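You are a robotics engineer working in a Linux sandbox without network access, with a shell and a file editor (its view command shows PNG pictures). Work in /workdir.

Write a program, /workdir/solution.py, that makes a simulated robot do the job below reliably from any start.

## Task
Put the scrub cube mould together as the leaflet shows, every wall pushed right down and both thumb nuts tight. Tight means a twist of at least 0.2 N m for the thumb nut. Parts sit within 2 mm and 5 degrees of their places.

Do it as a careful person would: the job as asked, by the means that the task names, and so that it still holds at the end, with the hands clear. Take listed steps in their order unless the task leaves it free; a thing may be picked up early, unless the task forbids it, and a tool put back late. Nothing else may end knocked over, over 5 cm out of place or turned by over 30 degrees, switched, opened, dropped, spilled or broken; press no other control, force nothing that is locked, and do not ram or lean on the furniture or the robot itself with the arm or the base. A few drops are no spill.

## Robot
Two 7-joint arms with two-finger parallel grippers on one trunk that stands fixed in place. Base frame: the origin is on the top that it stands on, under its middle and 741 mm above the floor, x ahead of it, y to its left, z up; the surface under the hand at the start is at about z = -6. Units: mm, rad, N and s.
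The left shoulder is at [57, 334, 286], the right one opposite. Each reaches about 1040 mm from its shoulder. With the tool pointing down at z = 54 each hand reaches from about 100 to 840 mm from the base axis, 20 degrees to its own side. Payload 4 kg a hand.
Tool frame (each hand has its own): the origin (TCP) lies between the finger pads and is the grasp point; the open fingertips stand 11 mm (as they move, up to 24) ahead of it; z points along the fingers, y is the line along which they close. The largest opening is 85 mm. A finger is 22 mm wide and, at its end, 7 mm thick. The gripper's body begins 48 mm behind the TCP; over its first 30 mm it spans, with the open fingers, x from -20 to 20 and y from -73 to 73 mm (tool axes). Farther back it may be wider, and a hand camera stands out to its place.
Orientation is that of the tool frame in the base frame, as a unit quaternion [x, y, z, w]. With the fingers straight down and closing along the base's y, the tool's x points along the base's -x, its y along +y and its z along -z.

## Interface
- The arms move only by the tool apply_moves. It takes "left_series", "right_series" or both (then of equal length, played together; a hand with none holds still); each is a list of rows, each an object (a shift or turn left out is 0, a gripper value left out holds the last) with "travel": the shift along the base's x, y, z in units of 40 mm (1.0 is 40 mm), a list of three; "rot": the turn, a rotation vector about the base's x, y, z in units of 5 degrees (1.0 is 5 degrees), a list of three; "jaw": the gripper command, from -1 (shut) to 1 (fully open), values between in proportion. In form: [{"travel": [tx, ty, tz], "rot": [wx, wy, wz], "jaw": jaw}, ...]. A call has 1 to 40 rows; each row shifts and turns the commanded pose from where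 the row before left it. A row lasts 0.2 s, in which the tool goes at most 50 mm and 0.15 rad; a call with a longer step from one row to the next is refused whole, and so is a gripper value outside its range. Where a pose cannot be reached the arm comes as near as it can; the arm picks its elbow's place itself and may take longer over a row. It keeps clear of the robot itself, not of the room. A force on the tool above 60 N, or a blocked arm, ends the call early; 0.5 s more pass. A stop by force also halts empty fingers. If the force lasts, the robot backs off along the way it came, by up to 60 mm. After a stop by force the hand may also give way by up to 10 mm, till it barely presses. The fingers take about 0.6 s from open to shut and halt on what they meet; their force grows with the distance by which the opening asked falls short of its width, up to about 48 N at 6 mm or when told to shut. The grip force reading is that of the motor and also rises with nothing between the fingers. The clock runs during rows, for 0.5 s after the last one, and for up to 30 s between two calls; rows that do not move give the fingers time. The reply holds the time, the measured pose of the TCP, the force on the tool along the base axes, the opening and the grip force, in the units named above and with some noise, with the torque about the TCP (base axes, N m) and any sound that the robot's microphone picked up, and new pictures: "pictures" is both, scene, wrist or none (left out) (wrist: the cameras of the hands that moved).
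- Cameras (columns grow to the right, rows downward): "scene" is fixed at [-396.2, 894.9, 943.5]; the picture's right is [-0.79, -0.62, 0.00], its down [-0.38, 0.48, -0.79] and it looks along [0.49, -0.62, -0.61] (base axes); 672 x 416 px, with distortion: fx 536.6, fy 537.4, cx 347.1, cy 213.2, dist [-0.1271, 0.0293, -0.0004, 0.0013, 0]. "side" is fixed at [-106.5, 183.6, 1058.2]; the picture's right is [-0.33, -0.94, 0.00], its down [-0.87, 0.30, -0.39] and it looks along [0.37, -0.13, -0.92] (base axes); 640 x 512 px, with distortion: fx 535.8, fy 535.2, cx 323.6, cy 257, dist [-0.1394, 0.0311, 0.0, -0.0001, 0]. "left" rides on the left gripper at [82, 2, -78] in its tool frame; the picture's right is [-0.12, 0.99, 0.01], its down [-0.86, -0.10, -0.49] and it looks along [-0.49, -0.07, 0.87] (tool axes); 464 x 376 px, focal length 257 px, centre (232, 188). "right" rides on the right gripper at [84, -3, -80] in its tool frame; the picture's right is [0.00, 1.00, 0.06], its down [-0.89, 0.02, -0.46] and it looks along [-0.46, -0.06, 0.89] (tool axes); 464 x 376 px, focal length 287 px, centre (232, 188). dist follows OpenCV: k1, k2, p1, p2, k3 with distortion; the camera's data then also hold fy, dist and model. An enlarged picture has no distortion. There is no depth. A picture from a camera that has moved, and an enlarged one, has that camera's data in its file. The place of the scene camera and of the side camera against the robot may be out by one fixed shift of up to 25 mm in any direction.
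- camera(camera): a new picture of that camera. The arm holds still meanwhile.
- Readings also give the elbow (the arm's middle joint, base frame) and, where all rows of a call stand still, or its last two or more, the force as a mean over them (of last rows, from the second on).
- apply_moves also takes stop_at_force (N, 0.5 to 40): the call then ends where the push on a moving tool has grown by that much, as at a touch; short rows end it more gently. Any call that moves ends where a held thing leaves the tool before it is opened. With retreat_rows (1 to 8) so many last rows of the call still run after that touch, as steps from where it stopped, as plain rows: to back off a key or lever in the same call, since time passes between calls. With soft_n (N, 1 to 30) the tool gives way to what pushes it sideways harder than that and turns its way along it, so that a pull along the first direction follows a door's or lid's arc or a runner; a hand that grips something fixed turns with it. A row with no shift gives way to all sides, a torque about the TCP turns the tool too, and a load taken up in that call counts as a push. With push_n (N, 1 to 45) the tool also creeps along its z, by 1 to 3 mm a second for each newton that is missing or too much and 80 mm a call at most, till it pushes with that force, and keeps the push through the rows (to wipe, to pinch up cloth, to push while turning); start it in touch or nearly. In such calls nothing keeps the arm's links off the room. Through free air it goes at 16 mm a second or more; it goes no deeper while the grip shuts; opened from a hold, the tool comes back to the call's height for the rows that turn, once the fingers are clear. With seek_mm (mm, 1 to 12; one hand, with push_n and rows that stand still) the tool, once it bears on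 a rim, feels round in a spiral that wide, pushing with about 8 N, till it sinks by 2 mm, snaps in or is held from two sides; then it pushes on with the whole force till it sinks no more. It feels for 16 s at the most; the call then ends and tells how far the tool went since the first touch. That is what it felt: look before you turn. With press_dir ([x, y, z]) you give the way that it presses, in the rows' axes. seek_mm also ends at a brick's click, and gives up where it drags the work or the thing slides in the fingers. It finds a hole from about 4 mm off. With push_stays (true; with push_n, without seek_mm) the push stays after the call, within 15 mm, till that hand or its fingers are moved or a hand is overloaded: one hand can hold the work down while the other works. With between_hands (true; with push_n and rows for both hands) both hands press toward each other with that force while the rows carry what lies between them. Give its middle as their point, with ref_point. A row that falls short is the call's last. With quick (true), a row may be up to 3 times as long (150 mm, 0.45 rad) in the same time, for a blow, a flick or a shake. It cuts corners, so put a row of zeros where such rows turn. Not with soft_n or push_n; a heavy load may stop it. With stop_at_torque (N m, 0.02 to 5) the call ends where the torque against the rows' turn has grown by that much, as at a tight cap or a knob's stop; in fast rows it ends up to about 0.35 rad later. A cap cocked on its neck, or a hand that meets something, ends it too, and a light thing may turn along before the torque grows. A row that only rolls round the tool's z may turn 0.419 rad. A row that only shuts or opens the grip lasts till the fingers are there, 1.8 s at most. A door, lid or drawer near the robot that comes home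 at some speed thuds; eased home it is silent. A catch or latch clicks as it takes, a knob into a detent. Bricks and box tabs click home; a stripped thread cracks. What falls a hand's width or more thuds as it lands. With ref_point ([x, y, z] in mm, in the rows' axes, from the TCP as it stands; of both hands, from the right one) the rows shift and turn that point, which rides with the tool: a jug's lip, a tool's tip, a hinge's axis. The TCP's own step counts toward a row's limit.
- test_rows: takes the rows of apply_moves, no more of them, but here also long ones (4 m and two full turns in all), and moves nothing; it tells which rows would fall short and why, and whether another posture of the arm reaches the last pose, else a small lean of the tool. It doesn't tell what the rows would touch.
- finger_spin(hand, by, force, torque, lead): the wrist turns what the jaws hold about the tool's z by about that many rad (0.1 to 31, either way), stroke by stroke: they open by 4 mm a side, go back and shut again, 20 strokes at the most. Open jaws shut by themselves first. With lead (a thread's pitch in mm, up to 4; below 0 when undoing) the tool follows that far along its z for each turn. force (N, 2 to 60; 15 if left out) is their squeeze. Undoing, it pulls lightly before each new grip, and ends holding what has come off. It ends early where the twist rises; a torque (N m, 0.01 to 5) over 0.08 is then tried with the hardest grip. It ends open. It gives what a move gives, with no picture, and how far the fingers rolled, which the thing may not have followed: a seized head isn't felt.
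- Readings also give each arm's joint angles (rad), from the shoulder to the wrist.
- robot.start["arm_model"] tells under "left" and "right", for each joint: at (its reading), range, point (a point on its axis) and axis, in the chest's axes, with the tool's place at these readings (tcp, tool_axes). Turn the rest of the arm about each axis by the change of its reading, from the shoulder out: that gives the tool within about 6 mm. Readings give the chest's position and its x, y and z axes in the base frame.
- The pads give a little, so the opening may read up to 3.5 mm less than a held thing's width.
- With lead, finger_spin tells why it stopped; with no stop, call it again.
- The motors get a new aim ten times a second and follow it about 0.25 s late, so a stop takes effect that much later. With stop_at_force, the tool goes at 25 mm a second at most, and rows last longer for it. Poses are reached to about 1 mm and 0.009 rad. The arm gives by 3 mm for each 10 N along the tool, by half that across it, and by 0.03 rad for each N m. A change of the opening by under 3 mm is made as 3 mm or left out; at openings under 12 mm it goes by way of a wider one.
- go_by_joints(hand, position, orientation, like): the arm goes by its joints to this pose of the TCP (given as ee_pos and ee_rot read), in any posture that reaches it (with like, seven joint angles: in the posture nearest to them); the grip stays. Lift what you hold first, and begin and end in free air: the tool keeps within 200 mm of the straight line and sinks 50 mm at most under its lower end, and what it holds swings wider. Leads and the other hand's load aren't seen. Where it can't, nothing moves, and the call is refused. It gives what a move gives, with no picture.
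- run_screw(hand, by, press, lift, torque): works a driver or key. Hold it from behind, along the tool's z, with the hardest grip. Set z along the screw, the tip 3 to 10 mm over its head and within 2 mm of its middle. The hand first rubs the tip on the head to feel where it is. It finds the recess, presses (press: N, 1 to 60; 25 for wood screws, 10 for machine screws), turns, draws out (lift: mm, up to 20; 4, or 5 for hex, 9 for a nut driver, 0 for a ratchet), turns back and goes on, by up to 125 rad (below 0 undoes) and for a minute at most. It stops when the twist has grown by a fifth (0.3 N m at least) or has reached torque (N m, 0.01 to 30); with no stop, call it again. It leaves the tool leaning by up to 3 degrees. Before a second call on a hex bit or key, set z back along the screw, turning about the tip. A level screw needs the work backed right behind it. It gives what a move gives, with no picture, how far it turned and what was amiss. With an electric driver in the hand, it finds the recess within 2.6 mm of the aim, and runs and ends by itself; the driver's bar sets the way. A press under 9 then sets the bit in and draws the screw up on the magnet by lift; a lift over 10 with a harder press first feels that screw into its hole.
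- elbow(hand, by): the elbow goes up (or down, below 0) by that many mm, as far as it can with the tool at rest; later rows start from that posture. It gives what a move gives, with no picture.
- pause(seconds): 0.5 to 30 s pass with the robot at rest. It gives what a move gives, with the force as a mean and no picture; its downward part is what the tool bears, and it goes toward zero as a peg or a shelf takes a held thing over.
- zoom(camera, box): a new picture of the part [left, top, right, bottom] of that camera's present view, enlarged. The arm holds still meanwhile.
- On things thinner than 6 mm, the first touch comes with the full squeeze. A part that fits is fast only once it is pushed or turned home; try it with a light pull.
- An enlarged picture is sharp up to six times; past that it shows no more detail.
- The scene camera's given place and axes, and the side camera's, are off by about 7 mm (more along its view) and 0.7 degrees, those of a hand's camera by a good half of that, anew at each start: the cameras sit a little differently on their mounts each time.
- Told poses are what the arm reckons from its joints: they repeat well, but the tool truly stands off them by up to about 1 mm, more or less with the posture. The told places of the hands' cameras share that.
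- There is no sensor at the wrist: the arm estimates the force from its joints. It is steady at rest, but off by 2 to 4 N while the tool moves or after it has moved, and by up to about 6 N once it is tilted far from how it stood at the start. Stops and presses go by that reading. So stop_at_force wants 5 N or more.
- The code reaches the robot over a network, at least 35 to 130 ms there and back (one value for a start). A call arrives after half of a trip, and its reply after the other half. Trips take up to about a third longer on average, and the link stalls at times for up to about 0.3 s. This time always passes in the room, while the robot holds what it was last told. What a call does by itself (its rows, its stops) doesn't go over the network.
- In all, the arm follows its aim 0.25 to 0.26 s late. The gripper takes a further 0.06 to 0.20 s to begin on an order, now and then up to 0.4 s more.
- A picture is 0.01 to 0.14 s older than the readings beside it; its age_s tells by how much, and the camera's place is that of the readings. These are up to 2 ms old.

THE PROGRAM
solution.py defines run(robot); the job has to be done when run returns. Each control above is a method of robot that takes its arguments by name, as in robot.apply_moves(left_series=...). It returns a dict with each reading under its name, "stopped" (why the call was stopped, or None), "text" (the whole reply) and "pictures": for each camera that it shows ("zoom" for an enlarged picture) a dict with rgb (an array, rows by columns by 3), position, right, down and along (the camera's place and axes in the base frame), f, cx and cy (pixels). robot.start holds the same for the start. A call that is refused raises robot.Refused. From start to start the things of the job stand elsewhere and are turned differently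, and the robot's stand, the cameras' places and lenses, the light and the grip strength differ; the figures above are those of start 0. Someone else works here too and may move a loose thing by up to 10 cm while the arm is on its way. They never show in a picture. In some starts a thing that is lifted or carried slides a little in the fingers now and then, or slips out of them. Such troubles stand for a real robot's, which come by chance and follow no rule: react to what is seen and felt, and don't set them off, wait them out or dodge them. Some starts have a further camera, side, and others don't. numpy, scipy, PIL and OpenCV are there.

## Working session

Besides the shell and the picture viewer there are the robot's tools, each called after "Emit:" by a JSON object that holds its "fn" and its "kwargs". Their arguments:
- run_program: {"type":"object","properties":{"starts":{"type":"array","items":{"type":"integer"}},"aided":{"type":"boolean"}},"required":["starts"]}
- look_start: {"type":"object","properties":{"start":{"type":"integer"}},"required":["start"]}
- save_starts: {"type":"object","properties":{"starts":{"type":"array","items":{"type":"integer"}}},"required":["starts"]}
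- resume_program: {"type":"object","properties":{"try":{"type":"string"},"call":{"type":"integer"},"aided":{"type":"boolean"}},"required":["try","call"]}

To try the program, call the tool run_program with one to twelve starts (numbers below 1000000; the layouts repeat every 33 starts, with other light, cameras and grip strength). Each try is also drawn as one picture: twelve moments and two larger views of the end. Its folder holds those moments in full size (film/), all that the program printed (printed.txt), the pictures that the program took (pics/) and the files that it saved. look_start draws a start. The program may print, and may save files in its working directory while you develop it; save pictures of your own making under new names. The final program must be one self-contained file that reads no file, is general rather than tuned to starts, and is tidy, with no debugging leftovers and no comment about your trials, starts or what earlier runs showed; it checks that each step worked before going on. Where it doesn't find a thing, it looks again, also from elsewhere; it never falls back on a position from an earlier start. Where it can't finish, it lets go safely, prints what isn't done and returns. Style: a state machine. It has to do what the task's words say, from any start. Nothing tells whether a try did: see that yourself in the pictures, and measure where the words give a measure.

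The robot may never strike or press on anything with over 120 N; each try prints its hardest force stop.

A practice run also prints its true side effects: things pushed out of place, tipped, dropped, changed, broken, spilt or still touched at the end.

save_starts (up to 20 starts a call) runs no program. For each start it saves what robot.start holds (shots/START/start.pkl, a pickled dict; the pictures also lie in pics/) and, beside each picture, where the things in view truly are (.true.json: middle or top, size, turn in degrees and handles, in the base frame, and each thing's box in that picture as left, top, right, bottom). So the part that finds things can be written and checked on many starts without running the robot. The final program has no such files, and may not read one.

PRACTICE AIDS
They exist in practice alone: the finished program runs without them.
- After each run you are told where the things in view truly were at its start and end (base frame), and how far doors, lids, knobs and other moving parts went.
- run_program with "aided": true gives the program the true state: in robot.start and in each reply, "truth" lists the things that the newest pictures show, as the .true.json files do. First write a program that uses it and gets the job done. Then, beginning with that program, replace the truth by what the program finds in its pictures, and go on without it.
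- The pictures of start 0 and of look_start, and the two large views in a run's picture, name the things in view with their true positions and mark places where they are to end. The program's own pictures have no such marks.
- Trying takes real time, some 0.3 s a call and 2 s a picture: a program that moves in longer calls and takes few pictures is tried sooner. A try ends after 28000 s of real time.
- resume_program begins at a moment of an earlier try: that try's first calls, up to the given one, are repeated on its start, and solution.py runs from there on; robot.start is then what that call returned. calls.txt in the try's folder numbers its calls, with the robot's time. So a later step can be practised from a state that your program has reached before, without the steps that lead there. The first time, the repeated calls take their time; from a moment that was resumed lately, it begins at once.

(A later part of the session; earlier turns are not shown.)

```bash
cd /workdir && cat src/h_plan.py src/g_scene.py
```

```text
from g_scene import *  # DEV


# ------------------------------------------------------------------- grips

PAD_DEPTH = 10.0    # from the fingertip to the middle of the pad's end


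def tilt_cost(rise):
    """What it costs to work with a tool whose z has this upward part."""
    return np.where(rise < -0.45, 4 * (1 + rise), np.inf)


class Grips:
    """Ways to hold a part across one width: tool frames in the part's frame, and what each one costs."""

    def __init__(self, part, width, play, attitudes, pads):
        self.width, self.opening = width, width + play
        back = shift(0, 0, PAD_DEPTH - tip_of(width))
        frames = np.array([shift(*pad[:3]) @ attitude @ back for pad in pads for attitude in attitudes])
        room = clearance(self.sweep(frames), part.boxes(), 6).min(1)
        self.frames = frames[room > 1]
        self.costs = np.repeat([pad[3] for pad in pads], len(attitudes))[room > 1] + 2 / room[room > 1]
        ups, heights = np.split(part.resting_frames()[:, :, 2].reshape(-1, 4).T, [3])
        lowest = (corners_of(hand_at(self.frames, self.opening)) @ ups).min((1, 2)) + heights
        to_table = tilt_cost(self.frames[:, :3, 2] @ ups) + 4 * (1 - ups[2])
        self.regrip_costs = 8 + to_table.min(1, initial=10, where=lowest > 0)

    def sweep(self, frames):
        """Boxes round the hand as it comes to each frame."""
        return np.concatenate([hand_at(frames @ shift(0, 0, -back), self.opening) for back in (0, 20, 45)], -3)


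@cache
def grips_for(shape, size):
    """All grips on a shape. A pad is given by the place of its end's middle, and a cost."""
    about_y = [spin(Y, angle) for angle in range(0, 360, 10)]
    across_y = [attitude @ spin(Z, flip) for attitude in about_y for flip in (0, 180)]
    if shape is NUT:
        width, top = 2 * NUT_RADIUS * size, NUT_HEIGHT * size
        all_round = np.array([spin(Z, twist) @ attitude for twist in range(0, 360, 30) for attitude in about_y])
        kinds = [(width, all_round, [(0, 0, top + rise, cost) for rise, cost in ((-5.5, 0.2), (-2.5, 0), (1.5, 0.3))]),
                 (width, all_round @ shift(0, 0, -5), [(0, 0, top - 5.5, 0.6)])]
    else:
        (end, face, _), top = shape.boxes[:, 1].max(0) * size, (48 if shape in (SIDE, LONG) else RIM) * size
        face = min(face, 4 * size)
        xs = [x * size for x in (18, 33, 42, 50, 68) if x * size < end - 5] + [end - 4, end + 4]
        xs += [0] + [-x for x in xs]
        on_faces = [(x, 0, z, 0.02 * abs(x) + 0.1 * (PAD_DEPTH - depth))
                    for x in xs for depth in (PAD_DEPTH, 2) for z in (top - depth, depth)]
        if shape is CROSS:
            on_faces += [(0, 0, top + 16 * size + rise, cost) for rise, cost in ((-3, -0.5), (0, 0))]
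        kinds = [(2 * face, across_y, on_faces)]
        for side in (-1, 1):
            kinds.append((top, [spin(Z, lean) @ spin(X, -90 * side) @ spin(Z, flip)
                                for lean in range(-40, 41, 10) for flip in (0, 180)],
                          [(x, side * (face + beyond - PAD_DEPTH), top / 2, 1 + 0.01 * abs(x) - 0.1 * beyond)
                           for x in xs if abs(x) > 30 * size for beyond in (-5.6, -5, -4, -2.6, -0.8, 6)]))
        on_tab = {END: [(0, y, top + rise, 0.03 * (y + 3 * rise - 9)) for y in (17, 20, 24, 28) for rise in (-3, 1, 4, 6)],
                  CROSS: [(0, y, top + rise, 0.1 * (rise + abs(y))) for y in (-6, 0, 6) for rise in (12.5, 16, 19)]}
        if shape in on_tab:
            kinds.append((32 * size, spin(Z, 90) @ across_y, on_tab[shape]))
    part = Thing(shape, pose(), size)
    return [Grips(part, width, play, attitudes, pads) for width, attitudes, pads in kinds for play in (12, 7)]


# ---------------------------------------------------------------- planning

# The arms keep low over the far side of the table, and off the robot's trunk and shoulders.
KEEP_OUT = place(pose(), [[(380, -2000, 605), (900, 2000, 900)], [(640, -2000, 0), (900, 2000, 900)],
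                          [(-300, 640, 0), (190, 2000, 330)], [(-105, -34, 50), (62, 34, 108)],
                          [(-60, -25, 100), (18, 30, 300)], [(-300, -60, 300), (0, 150, 900)],
                          [(8, 278, -20), (112, 382, 6)], [(8, -382, -20), (112, -278, 6)]]
                 + rod(0, 0, 54, -20, 50) + rod(60, 330, 49, 0, 335) + rod(60, -330, 49, 0, 335))
CLUTTER = 80.0      # nothing but the leaflet stands higher than this over the table
CARRY_HEIGHT = CLUTTER + 22
STANDOFF = 60.0
STROKES = (120, 80, 45)     # degrees by which the wrist turns a nut at a time, as the room allows


class Grasp:
    """One arm's grip on one part."""

    def __init__(self, cost, arm, part, grips, index):
        self.cost, self.arm, self.part, self.grips = cost, arm, part, grips
        self.grip, self.width, self.opening = grips.frames[index], grips.width, grips.opening


class Planner:
    """Chooses grips and takes the arms through free air."""

    def __init__(self, arms, scene):
        self.arms, self.scene = arms, scene
        self.rests = {arm: arm.postures(tool_down((280, 600 * arm.side, 240), 170 * arm.side))[0][0] for arm in arms}

    def other(self, arm):
        return self.arms[arm is self.arms[0]]

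    def obstacles(self, arm, posture=None, floor=0.0, but=None):
        """What an arm must not touch, with the other arm as it is or in the given posture."""
        other, scene = self.other(arm), self.scene
        ground = [[(-500, -2000, -100), (900, 2000, scene.table + floor)]]
        if not scene.leaflet:
            ground.append([(440, -2000, 0), (900, 2000, 200)])
        return joined([KEEP_OUT, place(pose(), ground), boxes_of(scene.things(), but),
                       *other.body(other.joints if posture is None else posture, shoulder=True)])

    def travel(self, arm, posture):
        if arm.effort(posture) > 0.01:
            arm.travel(posture, self.obstacles(arm, floor=CLUTTER))

    def go(self, arm, frame):
        q, good = arm.postures(frame)
        if not good[0]:
            raise Trouble(f"the {arm.name} arm cannot reach its goal")
        self.travel(arm, q[0])

    def park(self, arm):
        if gap(arm.tool, arm.kinematics.frames(self.rests[arm])[0])[0] > 10:
            self.travel(arm, self.rests[arm])

    def standoff(self, frames):
        """The tool frames drawn back along the fingers till the hand is over everything."""
        lowest = corners_of(hand_at(frames, 40))[..., 2].min((-1, -2))
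        back = np.maximum((self.scene.table + CARRY_HEIGHT - lowest) / np.maximum(-frames[..., 2, 2], 0.4), STANDOFF)
        result = frames.copy()
        result[..., :3, 3] -= back[..., None] * frames[..., :3, 2]
        return result

    def way_cost(self, arm, ways, opening, obstacles):
        """What it costs to pass through each row of tool frames: more where it is narrow, endless where it is barred."""
        room, last = np.full(len(ways), 6.0), None
        for frames in np.swapaxes(ways, 0, 1):
            alive = room > 0.5
            if alive.any():
                room[alive] = np.minimum(room[alive], clearance(hand_at(frames[alive], opening), obstacles, 6).min(1))
            alive, q = room > 0.5, np.zeros((len(ways), 7))
            if alive.any():
                q[alive], good = arm.postures(frames[alive])
                good &= clearance(arm.links(q[alive])[:, 1:], obstacles, 6).min(1) >= 6
                room[alive] *= good & (last is None or np.abs(q - last)[alive].max(1) < 1.2)
            last = q
        return np.where(room > 0.5, 2 / np.maximum(room, 0.5), np.inf)

    def work_cost(self, arm, frames, opening, swing=(), but=None):
        """What it costs to come to each tool frame, to lift from it and to roll the tool by each `swing` there."""
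        cost = tilt_cost(frames[:, 2, 2])
        frames = frames[np.isfinite(cost)]
        ways = [frames, frames @ shift(0, 0, -20), self.standoff(frames), shift(0, 0, CARRY_HEIGHT) @ frames,
                shift(0, 0, 20) @ frames] + [frames @ spin(Z, angle) for angle in swing]
        obstacles = self.obstacles(arm, self.rests[self.other(arm)], but=but)
        cost[np.isfinite(cost)] += self.way_cost(arm, np.stack(ways, 1), opening, obstacles)
        return cost

    def seat_costs(self, arm, seat, grips, opening):
        """What it costs to set a part into its seat: a row for each grip, a column for each way round."""
        frames = shift(0, 0, 5 * (seat.shape is NUT)) @ seat.frames(self.scene.mould) @ grips[:, None]
        return self.work_cost(arm, frames.reshape(-1, 4, 4), opening).reshape(frames.shape[:2])

    def choose_spin(self, nut, seat):
        """The best grasp from straight above on a nut that stands on its stud, and the stroke that it has room for."""
        grips, options = grips_for(NUT, nut.size)[0], []
        upright = np.nonzero(grips.frames[:, 2, 3] > grips.frames[:, 2, 3].max() - 0.01)[0]
        frames = seat.frames(self.scene.mould)[0] @ grips.frames[upright]
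        for arm, stroke in product(self.arms, STROKES):
            swing = np.array([-1, -2, -1, 1, 2]) * stroke / 4
            costs = grips.costs[upright] + self.work_cost(arm, frames, grips.opening, swing) + 120 / stroke
            options.append((Grasp(costs.min(), arm, nut, grips, upright[costs.argmin()]), stroke))
        grasp, stroke = min(options, key=lambda option: option[0].cost)
        if grasp.cost == np.inf:
            raise Trouble("no hand has room to turn the nut")
        return grasp, stroke

    def choose_grasp(self, parts, seat, whim):
        """The best way to pick up one of the parts for the seat, or None. `whim` lets other ways win now and then."""
        best, mould = None, self.scene.mould
        over_mould = place(mould.frame, [np.array([(-115, -60, 0), (115, 60, 100)]) * mould.size])
        for part in parts:
            spare = 40.0 * (clearance(part.boxes(), over_mould).min() > 0)
            for grips, arm in product(grips_for(part.shape, part.size), self.arms):
                costs = spare + grips.costs + self.work_cost(arm, part.frame @ grips.frames, grips.opening, but=part)
                costs += whim * CHANCE.random(len(costs))
                costs[costs >= (best.cost if best else np.inf)] = np.inf
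                open_ = np.isfinite(costs)
                onward = self.seat_costs(arm, seat, grips.frames[open_], grips.opening).min(1)
                costs[open_] += np.minimum(onward, grips.regrip_costs[open_])
                if costs.min() < (best.cost if best else np.inf):
                    best = Grasp(costs.min(), arm, part, grips, costs.argmin())
        return best

    def choose_rest(self, held, seat):
        """The frame in which to leave a held part on free table, so that a new grip gets it nearer to its seat."""
        arm, shape, size, options = held.arm, held.part.shape, held.part.size, []
        obstacles = joined([KEEP_OUT, boxes_of(self.scene.things())])
        spots = grid((200, 441), (-300, 401), 30, self.scene.table)
        for ways, tipping in zip(held.part.resting_frames(), shape.rests.values()):
            lying = ways[(ways @ held.grip)[:, 2, 2].argmin()]
            frames = np.array([shift(*spot) @ spin(Z, yaw) @ lying for spot in spots for yaw in CHANCE.uniform(0, 360, 12)])
            room = clearance(place(frames @ spin(X, tipping / 2), shape.boxes * size), obstacles, 60).min(1)
            frames, room = frames[room > 25], room[room > 25]
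            costs = self.work_cost(arm, shift(0, 0, 3) @ frames @ inv(arm.hold), held.opening)
            costs += 60 / room + CHANCE.random(len(room))
            for i in np.argsort(costs)[:min(6, np.isfinite(costs).sum())]:
                onward = self.choose_grasp([Thing(shape, frames[i] @ spin(X, tipping), size)], seat, 0)
                options.append((costs[i] + abs(tipping) / 20 + (onward.cost if onward else 99), frames[i]))
        if not options:
            raise Trouble(f"there is no place to lay the {shape.kind} down")
        return min(options, key=lambda option: option[0])[1]

    def choose_handover(self, held, seat, whim):
        """The other arm's grasp on a held part, and the part's frame in the air for the handover; else None."""
        giver, taker, part = held.arm, self.other(held.arm), held.part
        grip, options = inv(giver.hold), []
        for grips in grips_for(part.shape, part.size):
            room = clearance(grips.sweep(grips.frames), held.grips.sweep(grip), 30).min(1)
            room *= grips.frames[:, :3, 2] @ grip[:3, 2] > -0.3
            costs = grips.costs + np.where(room > 3, 60 / np.maximum(room, 1), np.inf) + whim * CHANCE.random(len(room))
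            costs[np.isfinite(costs)] += self.seat_costs(taker, seat, grips.frames[np.isfinite(costs)], grips.opening).min(1)
            options += [Grasp(costs[i], taker, part, grips, i) for i in np.argsort(costs)[:6] if costs[i] < np.inf]
        for grasp in sorted(options, key=lambda option: option.cost):
            frame = self.meeting_frame({giver: grip, taker: grasp.grip})
            if frame is not None:
                return grasp, frame
        return None

    def meeting_frame(self, grips):
        """A frame in the air at which both arms can hold a part by their grips, or None."""
        frames = np.tile(np.eye(4), (10000, 1, 1))
        frames[:, :3, :3] = Rotation.from_quat(CHANCE.normal(size=(len(frames), 4))).as_matrix()
        frames[:, :3, 3] = CHANCE.uniform((260, -60, 150), (340, 60, 220), (len(frames), 3))
        costs = frames[:, 2, 3] / 200
        for arm, grip in grips.items():
            costs += 3 * norm((frames @ grip)[:, :3, 2] - unit(np.array([0, -arm.side, -1.0])), axis=1) ** 2
        frames = frames[np.argsort(costs)[:200]]
        good, bodies = True, []
        for arm, grip in grips.items():
            ways = np.stack([frames @ grip, frames @ grip @ shift(0, 0, -2 * STANDOFF)], 1)
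            obstacles = self.obstacles(arm, self.rests[self.other(arm)], CLUTTER)
            obstacles[:, 4] += 20
            good &= np.isfinite(self.way_cost(arm, ways, WIDE_OPEN, obstacles))
            bodies.append(arm.links(arm.postures(ways[:, 0])[0]))
        return next((frames[i] for i in np.nonzero(good)[0] if clearance(bodies[0][i], bodies[1][i]).min() >= 30), None)

    def views_of(self, arm, points, distance, radius, count):
        """Pictures of some points and what lies round them, from several sides."""
        if not self.other(arm).load:
            self.park(self.other(arm))
        if not arm.load:
            arm.set_jaws(WIDE_OPEN)
        target, screens = points.mean(0), self.obstacles(arm)
        q, _, sights = arm.vantages(target, distance, self.obstacles(arm, floor=CLUTTER))
        costs, views = 6 * np.maximum(sights[:, 2] + 0.8, 0) + 0.5 * CHANCE.random(len(q)), []
        costs += [4 * hidden(points, target - distance * sight, screens).mean() for sight in sights]
        for _ in range(count + 3 if len(q) else 0):
            best = (costs + arm.effort(q)).argmin()
            costs += 5 * np.maximum(0.65 - norm(sights - sights[best], axis=1), 0)
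            with suppress(NoWay):
                self.travel(arm, q[best])
                views.append(arm.look(np.r_[points, target + np.insert(circle(0, 0, radius, 8), 2, 0, 1)]))
            if len(views) == count:
                return views
        raise Trouble(f"the {arm.name} arm cannot get a view")
from f_arms import *  # DEV


# ------------------------------------------------------------------- scene

PARTS = (SIDE, LONG, CROSS, END, NUT)


class Scene:
    """What the pictures have shown of the work."""

    def __init__(self):
        self.table, self.size = -4.0, 1.0
        self.mould, self.leaflet, self.boards = None, None, []
        self.loose = []     # the parts that close pictures have shown
        self.filled = []    # the seats whose parts are in the mould

    def things(self):
        return [thing for thing in [self.mould, self.leaflet] + self.boards + self.loose if thing]

    def parts(self):
        return [self.mould] + self.loose

    def loose_like(self, shape):
        return [part for part in self.loose if part.shape is shape]

    def fill(self, seat):
        self.mould.shape.absorb(seat.shape, seat.local)
        self.filled.append(seat)

    def find_leaflet(self, views):
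        """Finds the leaflet by its coloured drawings and the bare paper under them."""
        frames = np.array([shift(*spot) for spot in grid((360, 640), (-500, 500), 8, self.table)])
        frames = np.concatenate([frames @ spin(Z, yaw) @ spin(X, LEAFLET_LEAN) for yaw in range(-120, -59, 2)])
        marks = np.concatenate([DRAWINGS + offset for offset in (-18 * X, 18 * X, -9 * Y, 9 * Y, -42 * Y)])
        points, scores = marks @ frames[:, :3, :3].transpose(0, 2, 1) + frames[:, None, :3, 3], 0
        for view in views:
            coloured = cv2.GaussianBlur(np.float32(view.glow[..., PURPLE:] > (10, 35)).max(2), (0, 0), 3)
            coloured[view.covered([])] = 0
            scores += coloured[view.cells(points)] @ np.repeat((1, 1, 1, 1, -4), len(DRAWINGS))
        self.leaflet = Thing(LEAFLET, frames[scores.argmax()], 1.0)

    def find_flat(self, shape, views, sizes):
        """The likeliest place of something that lies flat on the table."""
        maps, found = [EdgeMap(view, shape, [self.leaflet]) for view in views], {}
        for size in sizes:
            spots = grid((90, 470), (-560, 600), 20, self.table + np.ptp(shape.boxes[..., 2]) * size / 2)
            spots = spots[np.any([view.sees(spots) for view in views], 0)]
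            found.update(search(shape, size, maps, spots, attitudes_of(range(0, shape.period, 10)), True, 1))
        if not found:
            raise Trouble("the pictures do not show the work surface")
        return max(found, key=found.get)

    def follow(self, thing, views, blockers):
        """Fits something that lies flat on the table and may have slid a little."""
        height = self.table - thing.shape.boxes[..., 2].min() * thing.size
        thing.frame = before = shift(*thing.frame[:2, 3], height) @ spin(Z, heading(thing.frame[:3, 0]))
        support = fit(thing, views, Belief(thing, (5, 5, 0.5), (0.1, 0.1, 3)), (4, 2, 1), blockers)
        if support.share < 0.4:
            thing.frame = before
        return support

    def refind(self, thing, views, blockers=()):
        """Follows the mould or a board, and searches the pictures for it where that fails."""
        blockers = [boxes_of(self.loose), *blockers]
        share = self.follow(thing, views, blockers).share
        if share < 0.65:
            other = self.find_flat(thing.shape, views, [self.size])
            support = self.follow(other, views, blockers)
            if support.hits > 300 and support.share > max(share, 0.45):
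                thing.frame = other.frame

    def calibrate(self, views):
        """Finds the size of the bare base, the table's height and how a camera sits. False if they don't agree."""
        base, matches = self.mould, []
        spots = base.middle() + grid((-30, 31), (-30, 31), 15, 0)
        for view in views:
            seen, = search(base.shape, base.size, [EdgeMap(view, base.shape, [])], spots, base.frame[None, :3, :3], True, 1)
            fit(seen, [view], Belief(seen, 30, 2), (5, 3, 1.5))
            matches.append(Match(seen, view, 1))
            matches[-1].thing = base
        belief = Belief(base, 30, (0.3, 0.3, 10))
        solve(base, matches, belief, size_doubt=0.05)
        return fit(base, views, belief, (2, 1), size_doubt=0.05).share > 0.8

    def candidates(self, shape, views, count):
        """Places where the pictures may show a part that is not known yet, with their scores."""
        fitted = [seat.part_in(self.mould) for seat in self.filled if seat.shape.colour == shape.colour]
        maps = [EdgeMap(view, shape, [self.leaflet] + self.loose + fitted) for view in views]
        if shape is NUT:
            spots = spots_in(maps, self.table + np.arange(10, 80, 9), 6)
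            attitudes = attitudes_of(range(0, 360, 45), range(0, 181, 45))
        else:
            spots = spots_in(maps, self.table + np.array([10, 33, 60]), 12)
            attitudes = attitudes_of(range(0, shape.period, 15), range(0, 360, 30))
        return search(shape, self.size, maps, spots, attitudes, count=count)

    def support(self, part, views, reaches, others=()):
        blockers = boxes_of(self.things() + list(others), but=part)
        return fit(part, views, Belief(part, 4, 8), reaches, [blockers])

    def update(self, views, shapes):
        """Brings the loose parts into line with close pictures of one place."""
        for thing in [self.mould] + self.boards:
            self.refind(thing, views)
        doubtful = []
        for part in list(self.loose):
            if sum(view.sees(part.corners()).mean() > 0.7 for view in views) >= 2:
                if self.support(part, views, (3, 2, 1)).share < 0.85:
                    self.loose.remove(part)
                    doubtful.append(part)
        while self._take_in(views, doubtful + [part for shape in shapes for part in self.candidates(shape, views, 8)]):
            doubtful = []

    def _take_in(self, views, candidates):
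        """Adds those candidates that go together and that the pictures bear out. Returns them."""
        merits, chosen = {part: self.support(part, views, (3, 2, 1)).merit for part in candidates}, []
        for part in [part.stood_upright() for part in merits if merits[part] > 0 and abs(part.frame[2, 2]) > 0.9]:
            merits[part] = self.support(part, views, (3, 2, 1)).merit
        for part in sorted(merits, key=merits.get, reverse=True):
            if merits[part] > 0 and part.points()[:, 2].min() > self.table - 3 and not part.overlaps(self.parts() + chosen):
                chosen.append(part)
        supports = [self.support(part, views, (2, 1), chosen) for part in chosen]
        note("take in", *[f"{p.shape.kind[:5]} {p.middle().round()} up {p.frame[2, 2]:.2f} {s.share:.2f}/{s.tried};" for p, s in zip(chosen, supports)])  # DBG
        sure = [part for part, support in zip(chosen, supports)
                if support.share > 0.75 and support.witnesses >= 2]
        self.loose += sure
        return sure
```

```bash
cd /workdir && cat src/f_arms.py src/c_shapes.py
```

```text
from e_search import *  # DEV


# -------------------------------------------------------------------- arms

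# The gripper's body, the hand camera, the wrist's own fittings and the wrist.
HAND_BOXES = [[(-53, -16, -120), (40, 16, -80)], [(40, -19, -126), (103, 19, -74)],
              [(38, -46, -164), (78, 46, -136)]] + rod(0, 0, 41, -330, -98)
WIDE_OPEN = 85.0


def hand_at(frames, opening):
    return place(frames, np.concatenate([finger_boxes(opening), HAND_BOXES]))


class Trouble(Exception):
    """A step has not worked."""


class NoWay(Trouble):
    """An arm finds no way through free air."""


class Link:
    """The robot's controls and its newest readings."""

    def __init__(self, robot):
        self.robot, self.readings = robot, dict(robot.start)

    def call(self, control, **arguments):
        try:
            reply = getattr(self.robot, control)(**arguments)
        except self.robot.Refused as refusal:
            raise Trouble(f"{control} was refused: {refusal}") from None
        self.readings.update(reply)
        record(self, control, arguments, reply)  # DBG
        return reply


class Arm:
    """One arm with its gripper and camera."""

    def __init__(self, link, name):
        self.link, self.name, self.side = link, name, 1 if name == "left" else -1
        self.kinematics = Kinematics(link.readings["arm_model"][name], np.array(link.readings["chest position"]))
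        self.camera = Camera(link.readings["pictures"][name], self.tool)
        self.trail = deque(maxlen=8)        # the postures that it has last set out from
        self.load, self.hold = None, None   # the thing in the fingers, and its frame in the tool's

    def reading(self, name):
        return np.array(self.link.readings[f"{self.name}_{name}"], float)

    @property
    def tool(self):
        return pose(Rotation.from_quat(self.reading("ee_rot")).as_matrix(), self.reading("ee_pos"))

    @property
    def joints(self):
        return self.reading("joint angles")

    @property
    def opening(self):
        return float(self.reading("gripper_width"))

    def links(self, q):
        """Boxes round the shoulder, the rest of the upper arm, and the forearm."""
        points, axes, _ = self.kinematics.chain(q)
        points[:, 2] = (points[:, 1] + points[:, 3]) / 2
        starts, ends = points[:, [1, 2, 3]], points[:, [2, 3, 5]]
        along, hinge = axes[:, [2, 2, 4]], axes[:, [3, 3, 3]]
        halves = norm(ends - starts, axis=2, keepdims=True) * Z / 2 + [(44, 56, 40), (44, 58, 42), (36, 48, 32)]
        return np.stack([np.cross(hinge, along), hinge, along, (starts + ends) / 2, halves], 2)

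    def body(self, q, shoulder=False):
        """Boxes round the arm, the hand and its load."""
        frames = self.kinematics.frames(q)
        boxes = [self.links(q)[:, 0 if shoulder else 1:], hand_at(frames, self.opening)]
        if self.load:
            boxes.append(place(frames @ self.hold, self.load.shape.boxes * self.load.size))
        return np.concatenate(boxes, 1)

    def postures(self, frames):
        """A posture for each frame, and whether it keeps away from the joints' limits and a straight elbow."""
        frames = np.reshape(frames, (-1, 4, 4))
        q, good = np.zeros((len(frames), 7)), np.zeros(len(frames), bool)
        low = self.kinematics.low + (0.1, 0.1, 0.1, 0.5, 0.1, 0.1, 0.2)
        high = self.kinematics.high - (0.1, 0.1, 0.1, 0.04, 0.1, 0.1, 0.2)
        for swivel in (0.0, -0.4 * self.side, 0.4 * self.side):
            rest = np.nonzero(~good)[0]
            if len(rest):
                q[rest], reached = self.kinematics.solve(frames[rest], swivel)
                good[rest] = reached & ((q[rest] > low) & (q[rest] < high)).all(1)
        return q, good

    def effort(self, q):
        """How far the joints have to go to the postures (rad)."""
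        return np.abs(q - self.joints).max(-1)

    def passable(self, start, end, obstacles):
        """Whether the joints can go straight from one posture to the other."""
        path = np.linspace(start, end, int(np.abs(end - start).max() / 0.05) + 2)
        room = clearance(self.body(path), obstacles, 20)
        places = self.kinematics.frames(path)[:, :3, 3]
        stray = norm(places[:, None] - np.linspace(places[0], places[-1], 30), axis=2).min(1).max()
        sink = min(places[0, 2], places[-1, 2]) - places[:, 2].min()
        return (room > np.minimum(room[0], np.maximum(room[-1], 6)) - 4).all() and stray < 185 and sink < 40

    def airy(self, q, obstacles):
        """Which postures have the arm well clear of everything, with the hand over the work surface."""
        x, _, z = self.kinematics.frames(q)[:, :3, 3].T
        return (clearance(self.body(q), obstacles, 22).min(1) >= 22) & (x > 140) & (z < 400)

    def waypoints(self, goal, obstacles):
        """Free postures between here and the goal: some high and upright, some passed before, the rest scattered."""
        line = np.linspace(self.joints, goal, 5)
        frames = self.kinematics.frames(line)
        tops = np.clip(np.linspace(frames[0, :3, 3], frames[-1, :3, 3], 5), (220, -700, 230), (290, 700, 230))
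        upright = [tool_down(top, heading(frame[:3, 1]) - 90) for top, frame in zip(tops, frames)]
        scattered = self.joints + CHANCE.random((500, 1)) * (goal - self.joints)
        scattered += CHANCE.normal(0, 0.4, (500, 7)) * CHANCE.random((500, 1))
        q = np.vstack([self.kinematics.refine(upright, line, rounds=15)[0], *self.trail, scattered])
        return q[self.airy(q, obstacles) & (self.kinematics.slack(q) > 0.05)][:70]

    def travel(self, goal, obstacles):
        """Goes by the joints to a posture, along the shortest free chain of waypoints."""
        if self.passable(self.joints, goal, obstacles) and self._go_by_joints(goal):
            return
        nodes, here = np.concatenate([[goal, self.joints], self.waypoints(goal, obstacles)]), 1
        costs = 1 + np.abs(nodes[:, None] - nodes).max(2) + 0.5 * (np.arange(len(nodes)) > 6)
        costs[0, 1] = np.inf
        while here:
            following = dijkstra(costs, indices=0, return_predecessors=True)[1]
            if following[here] < 0:
                raise NoWay(f"the {self.name} arm finds no free way")
            legs = [(here, following[here])]
            while legs[-1][1]:
                legs.append((legs[-1][1], following[legs[-1][1]]))
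            barred = next((leg for leg in legs if not self.passable(*nodes[list(leg)], obstacles)), None)
            if barred is None and self._go_by_joints(nodes[following[here]]):
                here = following[here]
            else:
                costs[(barred or legs[0])[::-1]] = np.inf

    def _go_by_joints(self, q):
        """False where the robot refuses the way."""
        frame = self.kinematics.frames(q)[0]
        self.trail.append(self.joints)
        try:
            reply = self.link.call("go_by_joints", hand=self.name, position=frame[:3, 3].tolist(), like=q.tolist(),
                                   orientation=Rotation.from_matrix(frame[:3, :3]).as_quat().tolist())
        except Trouble:
            note("REFUSED", self.name, q, __import__("sys").exc_info()[1])  # DBG
            return False
        if reply["stopped"]:
            raise Trouble(f"the {self.name} arm was stopped: {reply['stopped']}")
        return True

    def play(self, rows, **options):
        """Runs rows and returns why they were stopped, if they were."""
        for first in range(0, len(rows), 40):
            reply = self.link.call("apply_moves", **{self.name + "_series": rows[first:first + 40]}, **options)
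            if reply["stopped"]:
                return reply["stopped"]
        return None

    def _rows(self, goals, step):
        rows = []
        for start, goal in zip((self.tool,) + goals, goals):
            way, twist = goal[:3, 3] - start[:3, 3], deg(turn_of(goal[:3, :3] @ start[:3, :3].T))
            count = int(max(norm(way) / step, norm(twist) / 7)) + 1
            rows += [{"travel": (way / count / 40).tolist(), "rot": (twist / count / 5).tolist()}] * count
        return rows

    def glide(self, *goals, step=25.0):
        """Moves in straight lines through the goals."""
        stopped = self.play(self._rows(goals, step))
        if stopped:
            raise Trouble(f"the {self.name} arm was stopped: {stopped}")

    def feel(self, *goals, force, step=5.0):
        """Moves slowly through the goals. True if a touch has ended that."""
        return bool(self.play(self._rows(goals, step), stop_at_force=force))

    def set_jaws(self, opening):
        if abs(opening - self.opening) > 1:
            self.play([{"jaw": float(np.clip(2 * opening / WIDE_OPEN - 1, -1, 1))}])

    def look(self, points=None):
        """A picture with the arm at rest, enlarged round the points if there are any."""
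        self.link.call("pause", seconds=0.6)
        box = None if points is None else self.camera.window(self.tool, points)
        if box is None:
            return View(self.link.call("camera", camera=self.name)["pictures"][self.name], self.camera, self.opening)
        return View(self.link.call("zoom", camera=self.name, box=box)["pictures"]["zoom"], self.camera, self.opening)

    def vantages(self, target, distance, obstacles):
        """Free postures whose camera has the target in view: joints, (yaw, lean, aside), and line of sight."""
        angles = np.array([(yaw, lean, aside) for yaw in range(0, 360, 15)
                           for lean in (-35, -20, -5, 10, 25) for aside in (-20, 0, 20)])
        frames = np.array([tool_down(target, yaw, lean) for yaw, lean, _ in angles])
        cameras = frames @ self.camera.mount
        aims = unit(np.tan(rad(angles[:, 2:])) * X + (0, -0.22, 1))
        sights = np.einsum("nij,nj->ni", cameras[:, :3, :3], aims)
        frames[:, :3, 3] += target - distance * sights - cameras[:, :3, 3]
        q, good = self.postures(frames)
        good &= self.airy(q, obstacles)
        return q[good], angles[good], sights[good]
from b_kin import *  # DEV


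# ------------------------------------------------------------------ shapes

LIGHT, DARK, PURPLE, YELLOW = range(4)


class Shape:
    """A solid of prisms at its nominal size: faces to draw, edge points to fit, boxes to hit."""

    def __init__(self, kind, colour, period=180):
        self.kind, self.colour = kind, colour
        self.period = period                # the turn about z after which it looks the same
        self.rests = {90: 0, 45: 45}        # turns about x in which it can be left on a table, and how far it then tips
        self.faces = []
        self.edges = np.zeros((0, 5, 3))    # point, tangent, two face normals, colour
        self.boxes = np.zeros((0, 2, 3))    # lowest and highest corner

    def edge(self, a, b, first, second, colour):
        count = max(1, int(norm(b - a) / 2.5))
        points = a + (np.arange(count)[:, None] + 0.5) / count * (b - a)
        rest = [unit(np.cross(first, second)), first, second, [colour] * 3]
        self.edges = np.concatenate([self.edges, [[point] + rest for point in points]])

    def prism(self, outline, axis, low, high, hole=False, colour=None):
        """An outline in the two other axes, drawn out along `axis` from `low` to `high`."""
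        outline, way = np.array(outline, float), np.eye(3)[axis]
        colour = self.colour if colour is None else colour
        under, over = np.insert(outline, axis, low, 1), np.insert(outline, axis, high, 1)
        sense = np.sign(np.cross(under, np.roll(under, -1, 0)).sum(0) @ way) * (-1 if hole else 1)
        normals = sense * unit(np.cross(np.roll(under, -1, 0) - under, way))
        if not hole:
            self.faces += [under, over]
        for i, normal in enumerate(normals):
            j = (i + 1) % len(outline)
            self.edge(under[i], under[j], -way, normal, colour)
            self.edge(over[i], over[j], way, normal, colour)
            if not hole:
                self.faces.append(np.array([under[i], under[j], over[j], over[i]]))
                if (under[j] - under[i]) @ normals[i - 1] < 0:
                    self.edge(under[i], over[i], normal, normals[i - 1], colour)

    def box(self, low, high):
        self.boxes = np.concatenate([self.boxes, [[low, high]]])

    def absorb(self, other, frame):
        """Makes another shape, set square into this one, a part of it."""
        edges = other.edges.copy()
        edges[:, 0], edges[:, 1:4] = apply(frame, edges[:, 0]), edges[:, 1:4] @ frame[:3, :3].T
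        self.edges = np.concatenate([self.edges, edges])
        self.faces += [apply(frame, face) for face in other.faces]
        self.boxes = np.concatenate([self.boxes, np.sort(apply(frame, other.boxes), 1)])
        self.period = 360


def rectangle(x0, x1, y0, y1):
    return [(x0, y0), (x1, y0), (x1, y1), (x0, y1)]


def circle(x, y, radius, count=24):
    angles = np.arange(count) * 2 * np.pi / count
    return np.c_[np.cos(angles), np.sin(angles)] * radius / np.cos(np.pi / count) + (x, y)


def rod(x, y, radius, low, high):
    """Three boxes that stand for an upright cylinder."""
    halves = radius * np.array([(0.96, 0.4), (0.73, 0.73), (0.4, 0.96)])
    return [[(x - a, y - b, low), (x + a, y + b, high)] for a, b in halves]


WIDE, NARROW = 4.4, 2.4     # half widths of the slots for walls and for dividers
WALL_Y, CELL_X, END_X, STUD_X = 37.0, 33.0, 68.0, 94.0
GROOVE_DEPTH, NOTCH_DEPTH, CHAMFER = 8.0, 20.4, 1.6
BASE_HEIGHT, RIM, SLEEVE_TOP, STUD_TOP = 20.0, 40.0, 32.0, 54.0
BOARD_HEIGHT = 8.0
NUT_RADIUS, NUT_HEIGHT, COLLAR = 13.5, 16.0, 5.0


def make_base():
    shape = Shape("mould", LIGHT)
    shape.prism(rectangle(-115, 115, -60, 60), 2, -BASE_HEIGHT, 0)
    shape.box((-115, -60, -BASE_HEIGHT), (115, 60, -GROOVE_DEPTH))
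    lands = [-60, 60]
    for y, width, length in ((-WALL_Y, WIDE, 85.4), (0, NARROW, 63.4), (WALL_Y, WIDE, 85.4)):
        shape.prism(rectangle(-length, length, y - width, y + width), 2, -GROOVE_DEPTH, 0, hole=True)
        lands += [y - width, y + width]
    for y0, y1 in np.sort(lands).reshape(-1, 2):
        shape.box((-115, y0, -BASE_HEIGHT), (115, y1, 0))
    for x in (-STUD_X, STUD_X):
        shape.prism(circle(x, 0, 6), 2, 0, SLEEVE_TOP)
        shape.box((x - 5, -5, 0), (x + 5, 5, SLEEVE_TOP))
        shape.box((x - 3, -3, 0), (x + 3, 3, STUD_TOP))
    shape.edges = shape.edges[shape.edges[:, 2, 2] > 0.5]
    return shape


def make_plate(kind, colour, size, notches, from_top, handle=0.0):
    """A notched plate: x along it, y through it, z up from the middle of its lower edge."""
    shape, c = Shape(kind, colour), CHAMFER
    end, face, height = size[0] / 2, size[1] / 2, size[2]
    outline = [(-end, c), (c - end, 0)]
    for x, half in notches:
        outline += [(x - half - c, 0), (x - half, c), (x - half, NOTCH_DEPTH),
                    (x + half, NOTCH_DEPTH), (x + half, c), (x + half + c, 0)]
    outline += [(end - c, 0), (end, c), (end, height - c), (end - c, height)]
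    if handle:
        outline += [(handle, height), (handle, height + handle), (-handle, height + handle), (-handle, height)]
        shape.box((-handle, -face, height - c), (handle, face, height + handle))
    outline = np.array(outline + [(c - end, height), (-end, height - c)])
    shape.box((c / 2 - end, -face, NOTCH_DEPTH), (end - c / 2, face, height - c / 2))
    teeth = [c / 2 - end] + [x + side * half for x, half in notches for side in (-1, 1)] + [end - c / 2]
    for a, b in zip(teeth[::2], teeth[1::2]):
        shape.box((a, -face, c), (b, face, NOTCH_DEPTH + c))
    if from_top:
        outline[:, 1] = height - outline[:, 1]
        shape.boxes[:, :, 2] = height - shape.boxes[:, ::-1, 2]
    shape.prism(outline, 1, -face, face)
    return shape


def make_end_wall():
    shape = make_plate("end wall", PURPLE, (106, 8, RIM), [(-WALL_Y, WIDE), (WALL_Y, WIDE)], False)
    shape.period, shape.rests = 360, {-43: 0, -8: -35, 90: 0}
    shape.prism(rectangle(-16, 16, 4, 38), 2, SLEEVE_TOP, RIM)
    shape.prism(circle(0, STUD_X - END_X, 3.5, 12), 2, SLEEVE_TOP, RIM, hole=True)
    for x0, x1, y0, y1 in ((-16, 16, 0, 22.5), (-16, 16, 29.5, 38), (-16, -3, 0, 38), (3, 16, 0, 38)):
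        shape.box((x0, y0, SLEEVE_TOP), (x1, y1, RIM))
    x, y, z = shape.edges[:, 0].T
    shape.edges = shape.edges[~((np.abs(x) < 16.1) & np.isclose(y, 4) & (z > SLEEVE_TOP - 0.1))]
    return shape


def make_nut():
    shape = Shape("thumb nut", YELLOW, 15)
    shape.rests = {0: 0, 90: 0}
    shape.prism(circle(0, 0, NUT_RADIUS, 32), 2, COLLAR, NUT_HEIGHT, colour=DARK)
    shape.prism(circle(0, 0, 7.8), 2, 0, COLLAR)
    shape.prism(circle(0, 0, 7.8), 2, 10, NUT_HEIGHT)
    shape.prism(circle(0, 0, 3.4, 12), 2, 0, NUT_HEIGHT, hole=True)
    x, y, z = shape.edges[:, 0].T
    shape.edges = shape.edges[(np.hypot(x, y) > 10) | (z <= COLLAR) | (z == NUT_HEIGHT)]
    for low, high in rod(0, 0, NUT_RADIUS - 0.6, COLLAR, NUT_HEIGHT):
        shape.box(low, high)
    shape.box((-5, -5, 0), (5, 5, NUT_HEIGHT))
    return shape


def make_board(kind, length, width, slots, pegs=()):
    """A board with pairs of rails across it, between which the parts are meant to stand."""
    shape = Shape(kind, DARK, 360)
    blocks = [((-length / 2, -width / 2, 0), (length / 2, width / 2, BOARD_HEIGHT))]
    for x, half, reach in slots:
        blocks += [((a, -reach, BOARD_HEIGHT), (a + 4, reach, 18)) for a in (x - half - 4.4, x + half + 0.4)]
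    for low, high in blocks:
        shape.prism(rectangle(low[0], high[0], low[1], high[1]), 2, low[2], high[2], colour=LIGHT if low[2] else DARK)
        shape.box(low, high)
    for x in pegs:
        shape.box((x - 5.5, -5.5, 0), (x + 5.5, 5.5, 40))
    shape.edges = shape.edges[(shape.edges[:, 2, 2] > 0.5) | (shape.edges[:, 0, 2] == 0)]
    return shape


def make_leaflet():
    """The leaflet's face from the middle of its foot, with a margin, and the stand behind it."""
    shape = Shape("leaflet", LIGHT, 360)
    shape.prism(rectangle(-210, 210, 0, 297), 2, -1, 0)
    shape.box((-220, 0, -120), (220, 305, 10))
    return shape


CELL_NOTCHES = [(-CELL_X, NARROW), (0, NARROW), (CELL_X, NARROW)]
SIDE = make_plate("side wall", PURPLE, (170, 8, 48), [(-END_X, WIDE)] + CELL_NOTCHES + [(END_X, WIDE)], True)
LONG = make_plate("long divider", YELLOW, (126, 4, 48), CELL_NOTCHES, True)
CROSS = make_plate("cross divider", YELLOW, (106, 4, RIM), [(-WALL_Y, WIDE), (0, NARROW), (WALL_Y, WIDE)], False, 16)
END = make_end_wall()
NUT = make_nut()
BOARDS = (make_board("wall board", 190, 200, [(-15, NARROW, 53), (30, WIDE, 75), (75, WIDE, 75)]),
          make_board("divider board", 260, 140, [(-110, NARROW, 49), (-65, NARROW, 49), (-20, NARROW, 49),
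                                                 (25, WIDE, 49), (90, WIDE, 49)], (51, 116)))
LEAFLET = make_leaflet()
LEAFLET_LEAN = 62
DRAWINGS = np.array([(-152, 62, 0), (-52, 60, 0), (50, 78, 0), (151, 64, 0), (-52, 200, 0), (48, 195, 0), (148, 195, 0)])


class Thing:
    """A shape at its place and size."""

    def __init__(self, shape, frame, size):
        self.shape, self.frame, self.size = shape, frame, size

    def at(self, points):
        """Base-frame places of nominal points of the shape."""
        return apply(self.frame, np.asarray(points, float) * self.size)

    def boxes(self):
        return place(self.frame, self.shape.boxes * self.size)

    def points(self):
        return self.at(self.shape.edges[:, 0])

    def corners(self, margin=0.0):
        """The corners of a box round it all."""
        ends = self.shape.boxes.reshape(-1, 3) * self.size
        return corners_of(place(self.frame, [[ends.min(0) - margin, ends.max(0) + margin]]))[0]

    def middle(self):
        return self.corners().mean(0)

    def offset_from(self, frame):
        """How far it is from lying at the frame (mm and degrees), whichever way round it looks the same."""
        local = inv(frame) @ self.frame
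        period = self.shape.period
        twist = abs((heading(local[:3, 0]) + period / 2) % period - period / 2) if period >= 180 else 0
        distance = norm(self.middle() - Thing(self.shape, frame, self.size).middle())
        return distance, max(twist, deg(np.arccos(np.clip(local[2, 2], -1, 1))))

    def lies_like(self, other):
        distance, angle = self.offset_from(other.frame)
        return distance < 5 and angle < 14

    def stood_upright(self):
        upright = Thing(self.shape, spin(Z, heading(self.frame[:3, 0])), self.size)
        upright.frame = moved(upright.frame, self.middle() - upright.middle())
        return upright

    def resting_frames(self):
        """How it can be left on a table at the origin: a row for each rest, a column for each way round."""
        frames = np.array([[spin(X, roll) @ spin(Z, twist) for twist in range(0, 360, self.shape.period)]
                           for roll in self.shape.rests])
        for row in frames:
            lying = Thing(self.shape, row[0], self.size)
            row[:, :3, 3] = -np.r_[lying.middle()[:2], lying.points()[:, 2].min()]
        return frames

    def overlaps(self, others):
        return clearance(self.boxes(), boxes_of(others), 0).min() < -1.5


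def boxes_of(things, but=None):
    return joined(thing.boxes() for thing in things if thing is not but)


class Seat:
    """Where a part belongs on the base, and the highest and lowest level above that at which it can catch."""

    def __init__(self, shape, position, yaw, *catches):
        self.shape, self.local = shape, shift(*position) @ spin(Z, yaw)
        self.entry, self.last_catch = max(catches), min(catches)

    def frames(self, mould):
        """The part's frames there, one for each way round that fits."""
        frame = mould.frame @ pose(self.local[:3, :3], self.local[:3, 3] * mould.size)
        return np.array([frame @ spin(Z, twist) for twist in range(0, 360, self.shape.period)])

    def part_in(self, mould, height=0.0):
        """The part as it stands there, or so high over it."""
        return Thing(self.shape, moved(self.frames(mould)[0], height * Z), mould.size)


# The steps of the leaflet, in their order.
SEATS = ([Seat(SIDE, (0, y, -GROOVE_DEPTH), 0, GROOVE_DEPTH) for y in (-WALL_Y, WALL_Y)]
         + [Seat(LONG, (0, 0, -GROOVE_DEPTH), 0, GROOVE_DEPTH)]
         + [Seat(CROSS, (x, 0, 0), 90, RIM, RIM - NOTCH_DEPTH) for x in (0, -CELL_X, CELL_X)]
         + [Seat(END, (side * END_X, 0, 0), -90 * side, RIM, RIM - NOTCH_DEPTH) for side in (-1, 1)]
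         + [Seat(NUT, (x, 0, RIM), 0, STUD_TOP - RIM) for x in (-STUD_X, STUD_X)])


def tip_of(opening):
    """How far the fingertips stand ahead of the TCP: they swing on links."""
    return np.sqrt(57.5 ** 2 - (opening / 2 - 5.7) ** 2) - 33.2


def finger_boxes(opening):
    """The gripper's moving parts in the tool frame, the two pads first."""
    pad, tip = opening / 2, tip_of(opening)
    knuckle = 63 + pad / 4
    steps = [(11, 0, 7, 0, 38), (9, 0, 12.5, 8.5, 38), (20, 1, 35, 38, 52), (20, 1, (30 + knuckle - pad) / 2, 52, 70)]
    boxes = [[(-x, side * (pad + inner), tip - back), (x, side * (pad + outer), tip - front)]
             for x, inner, outer, front, back in steps for side in (-1, 1)]
    return np.array(boxes + [[(-20, -knuckle, -100), (20, knuckle, -44)]])
```

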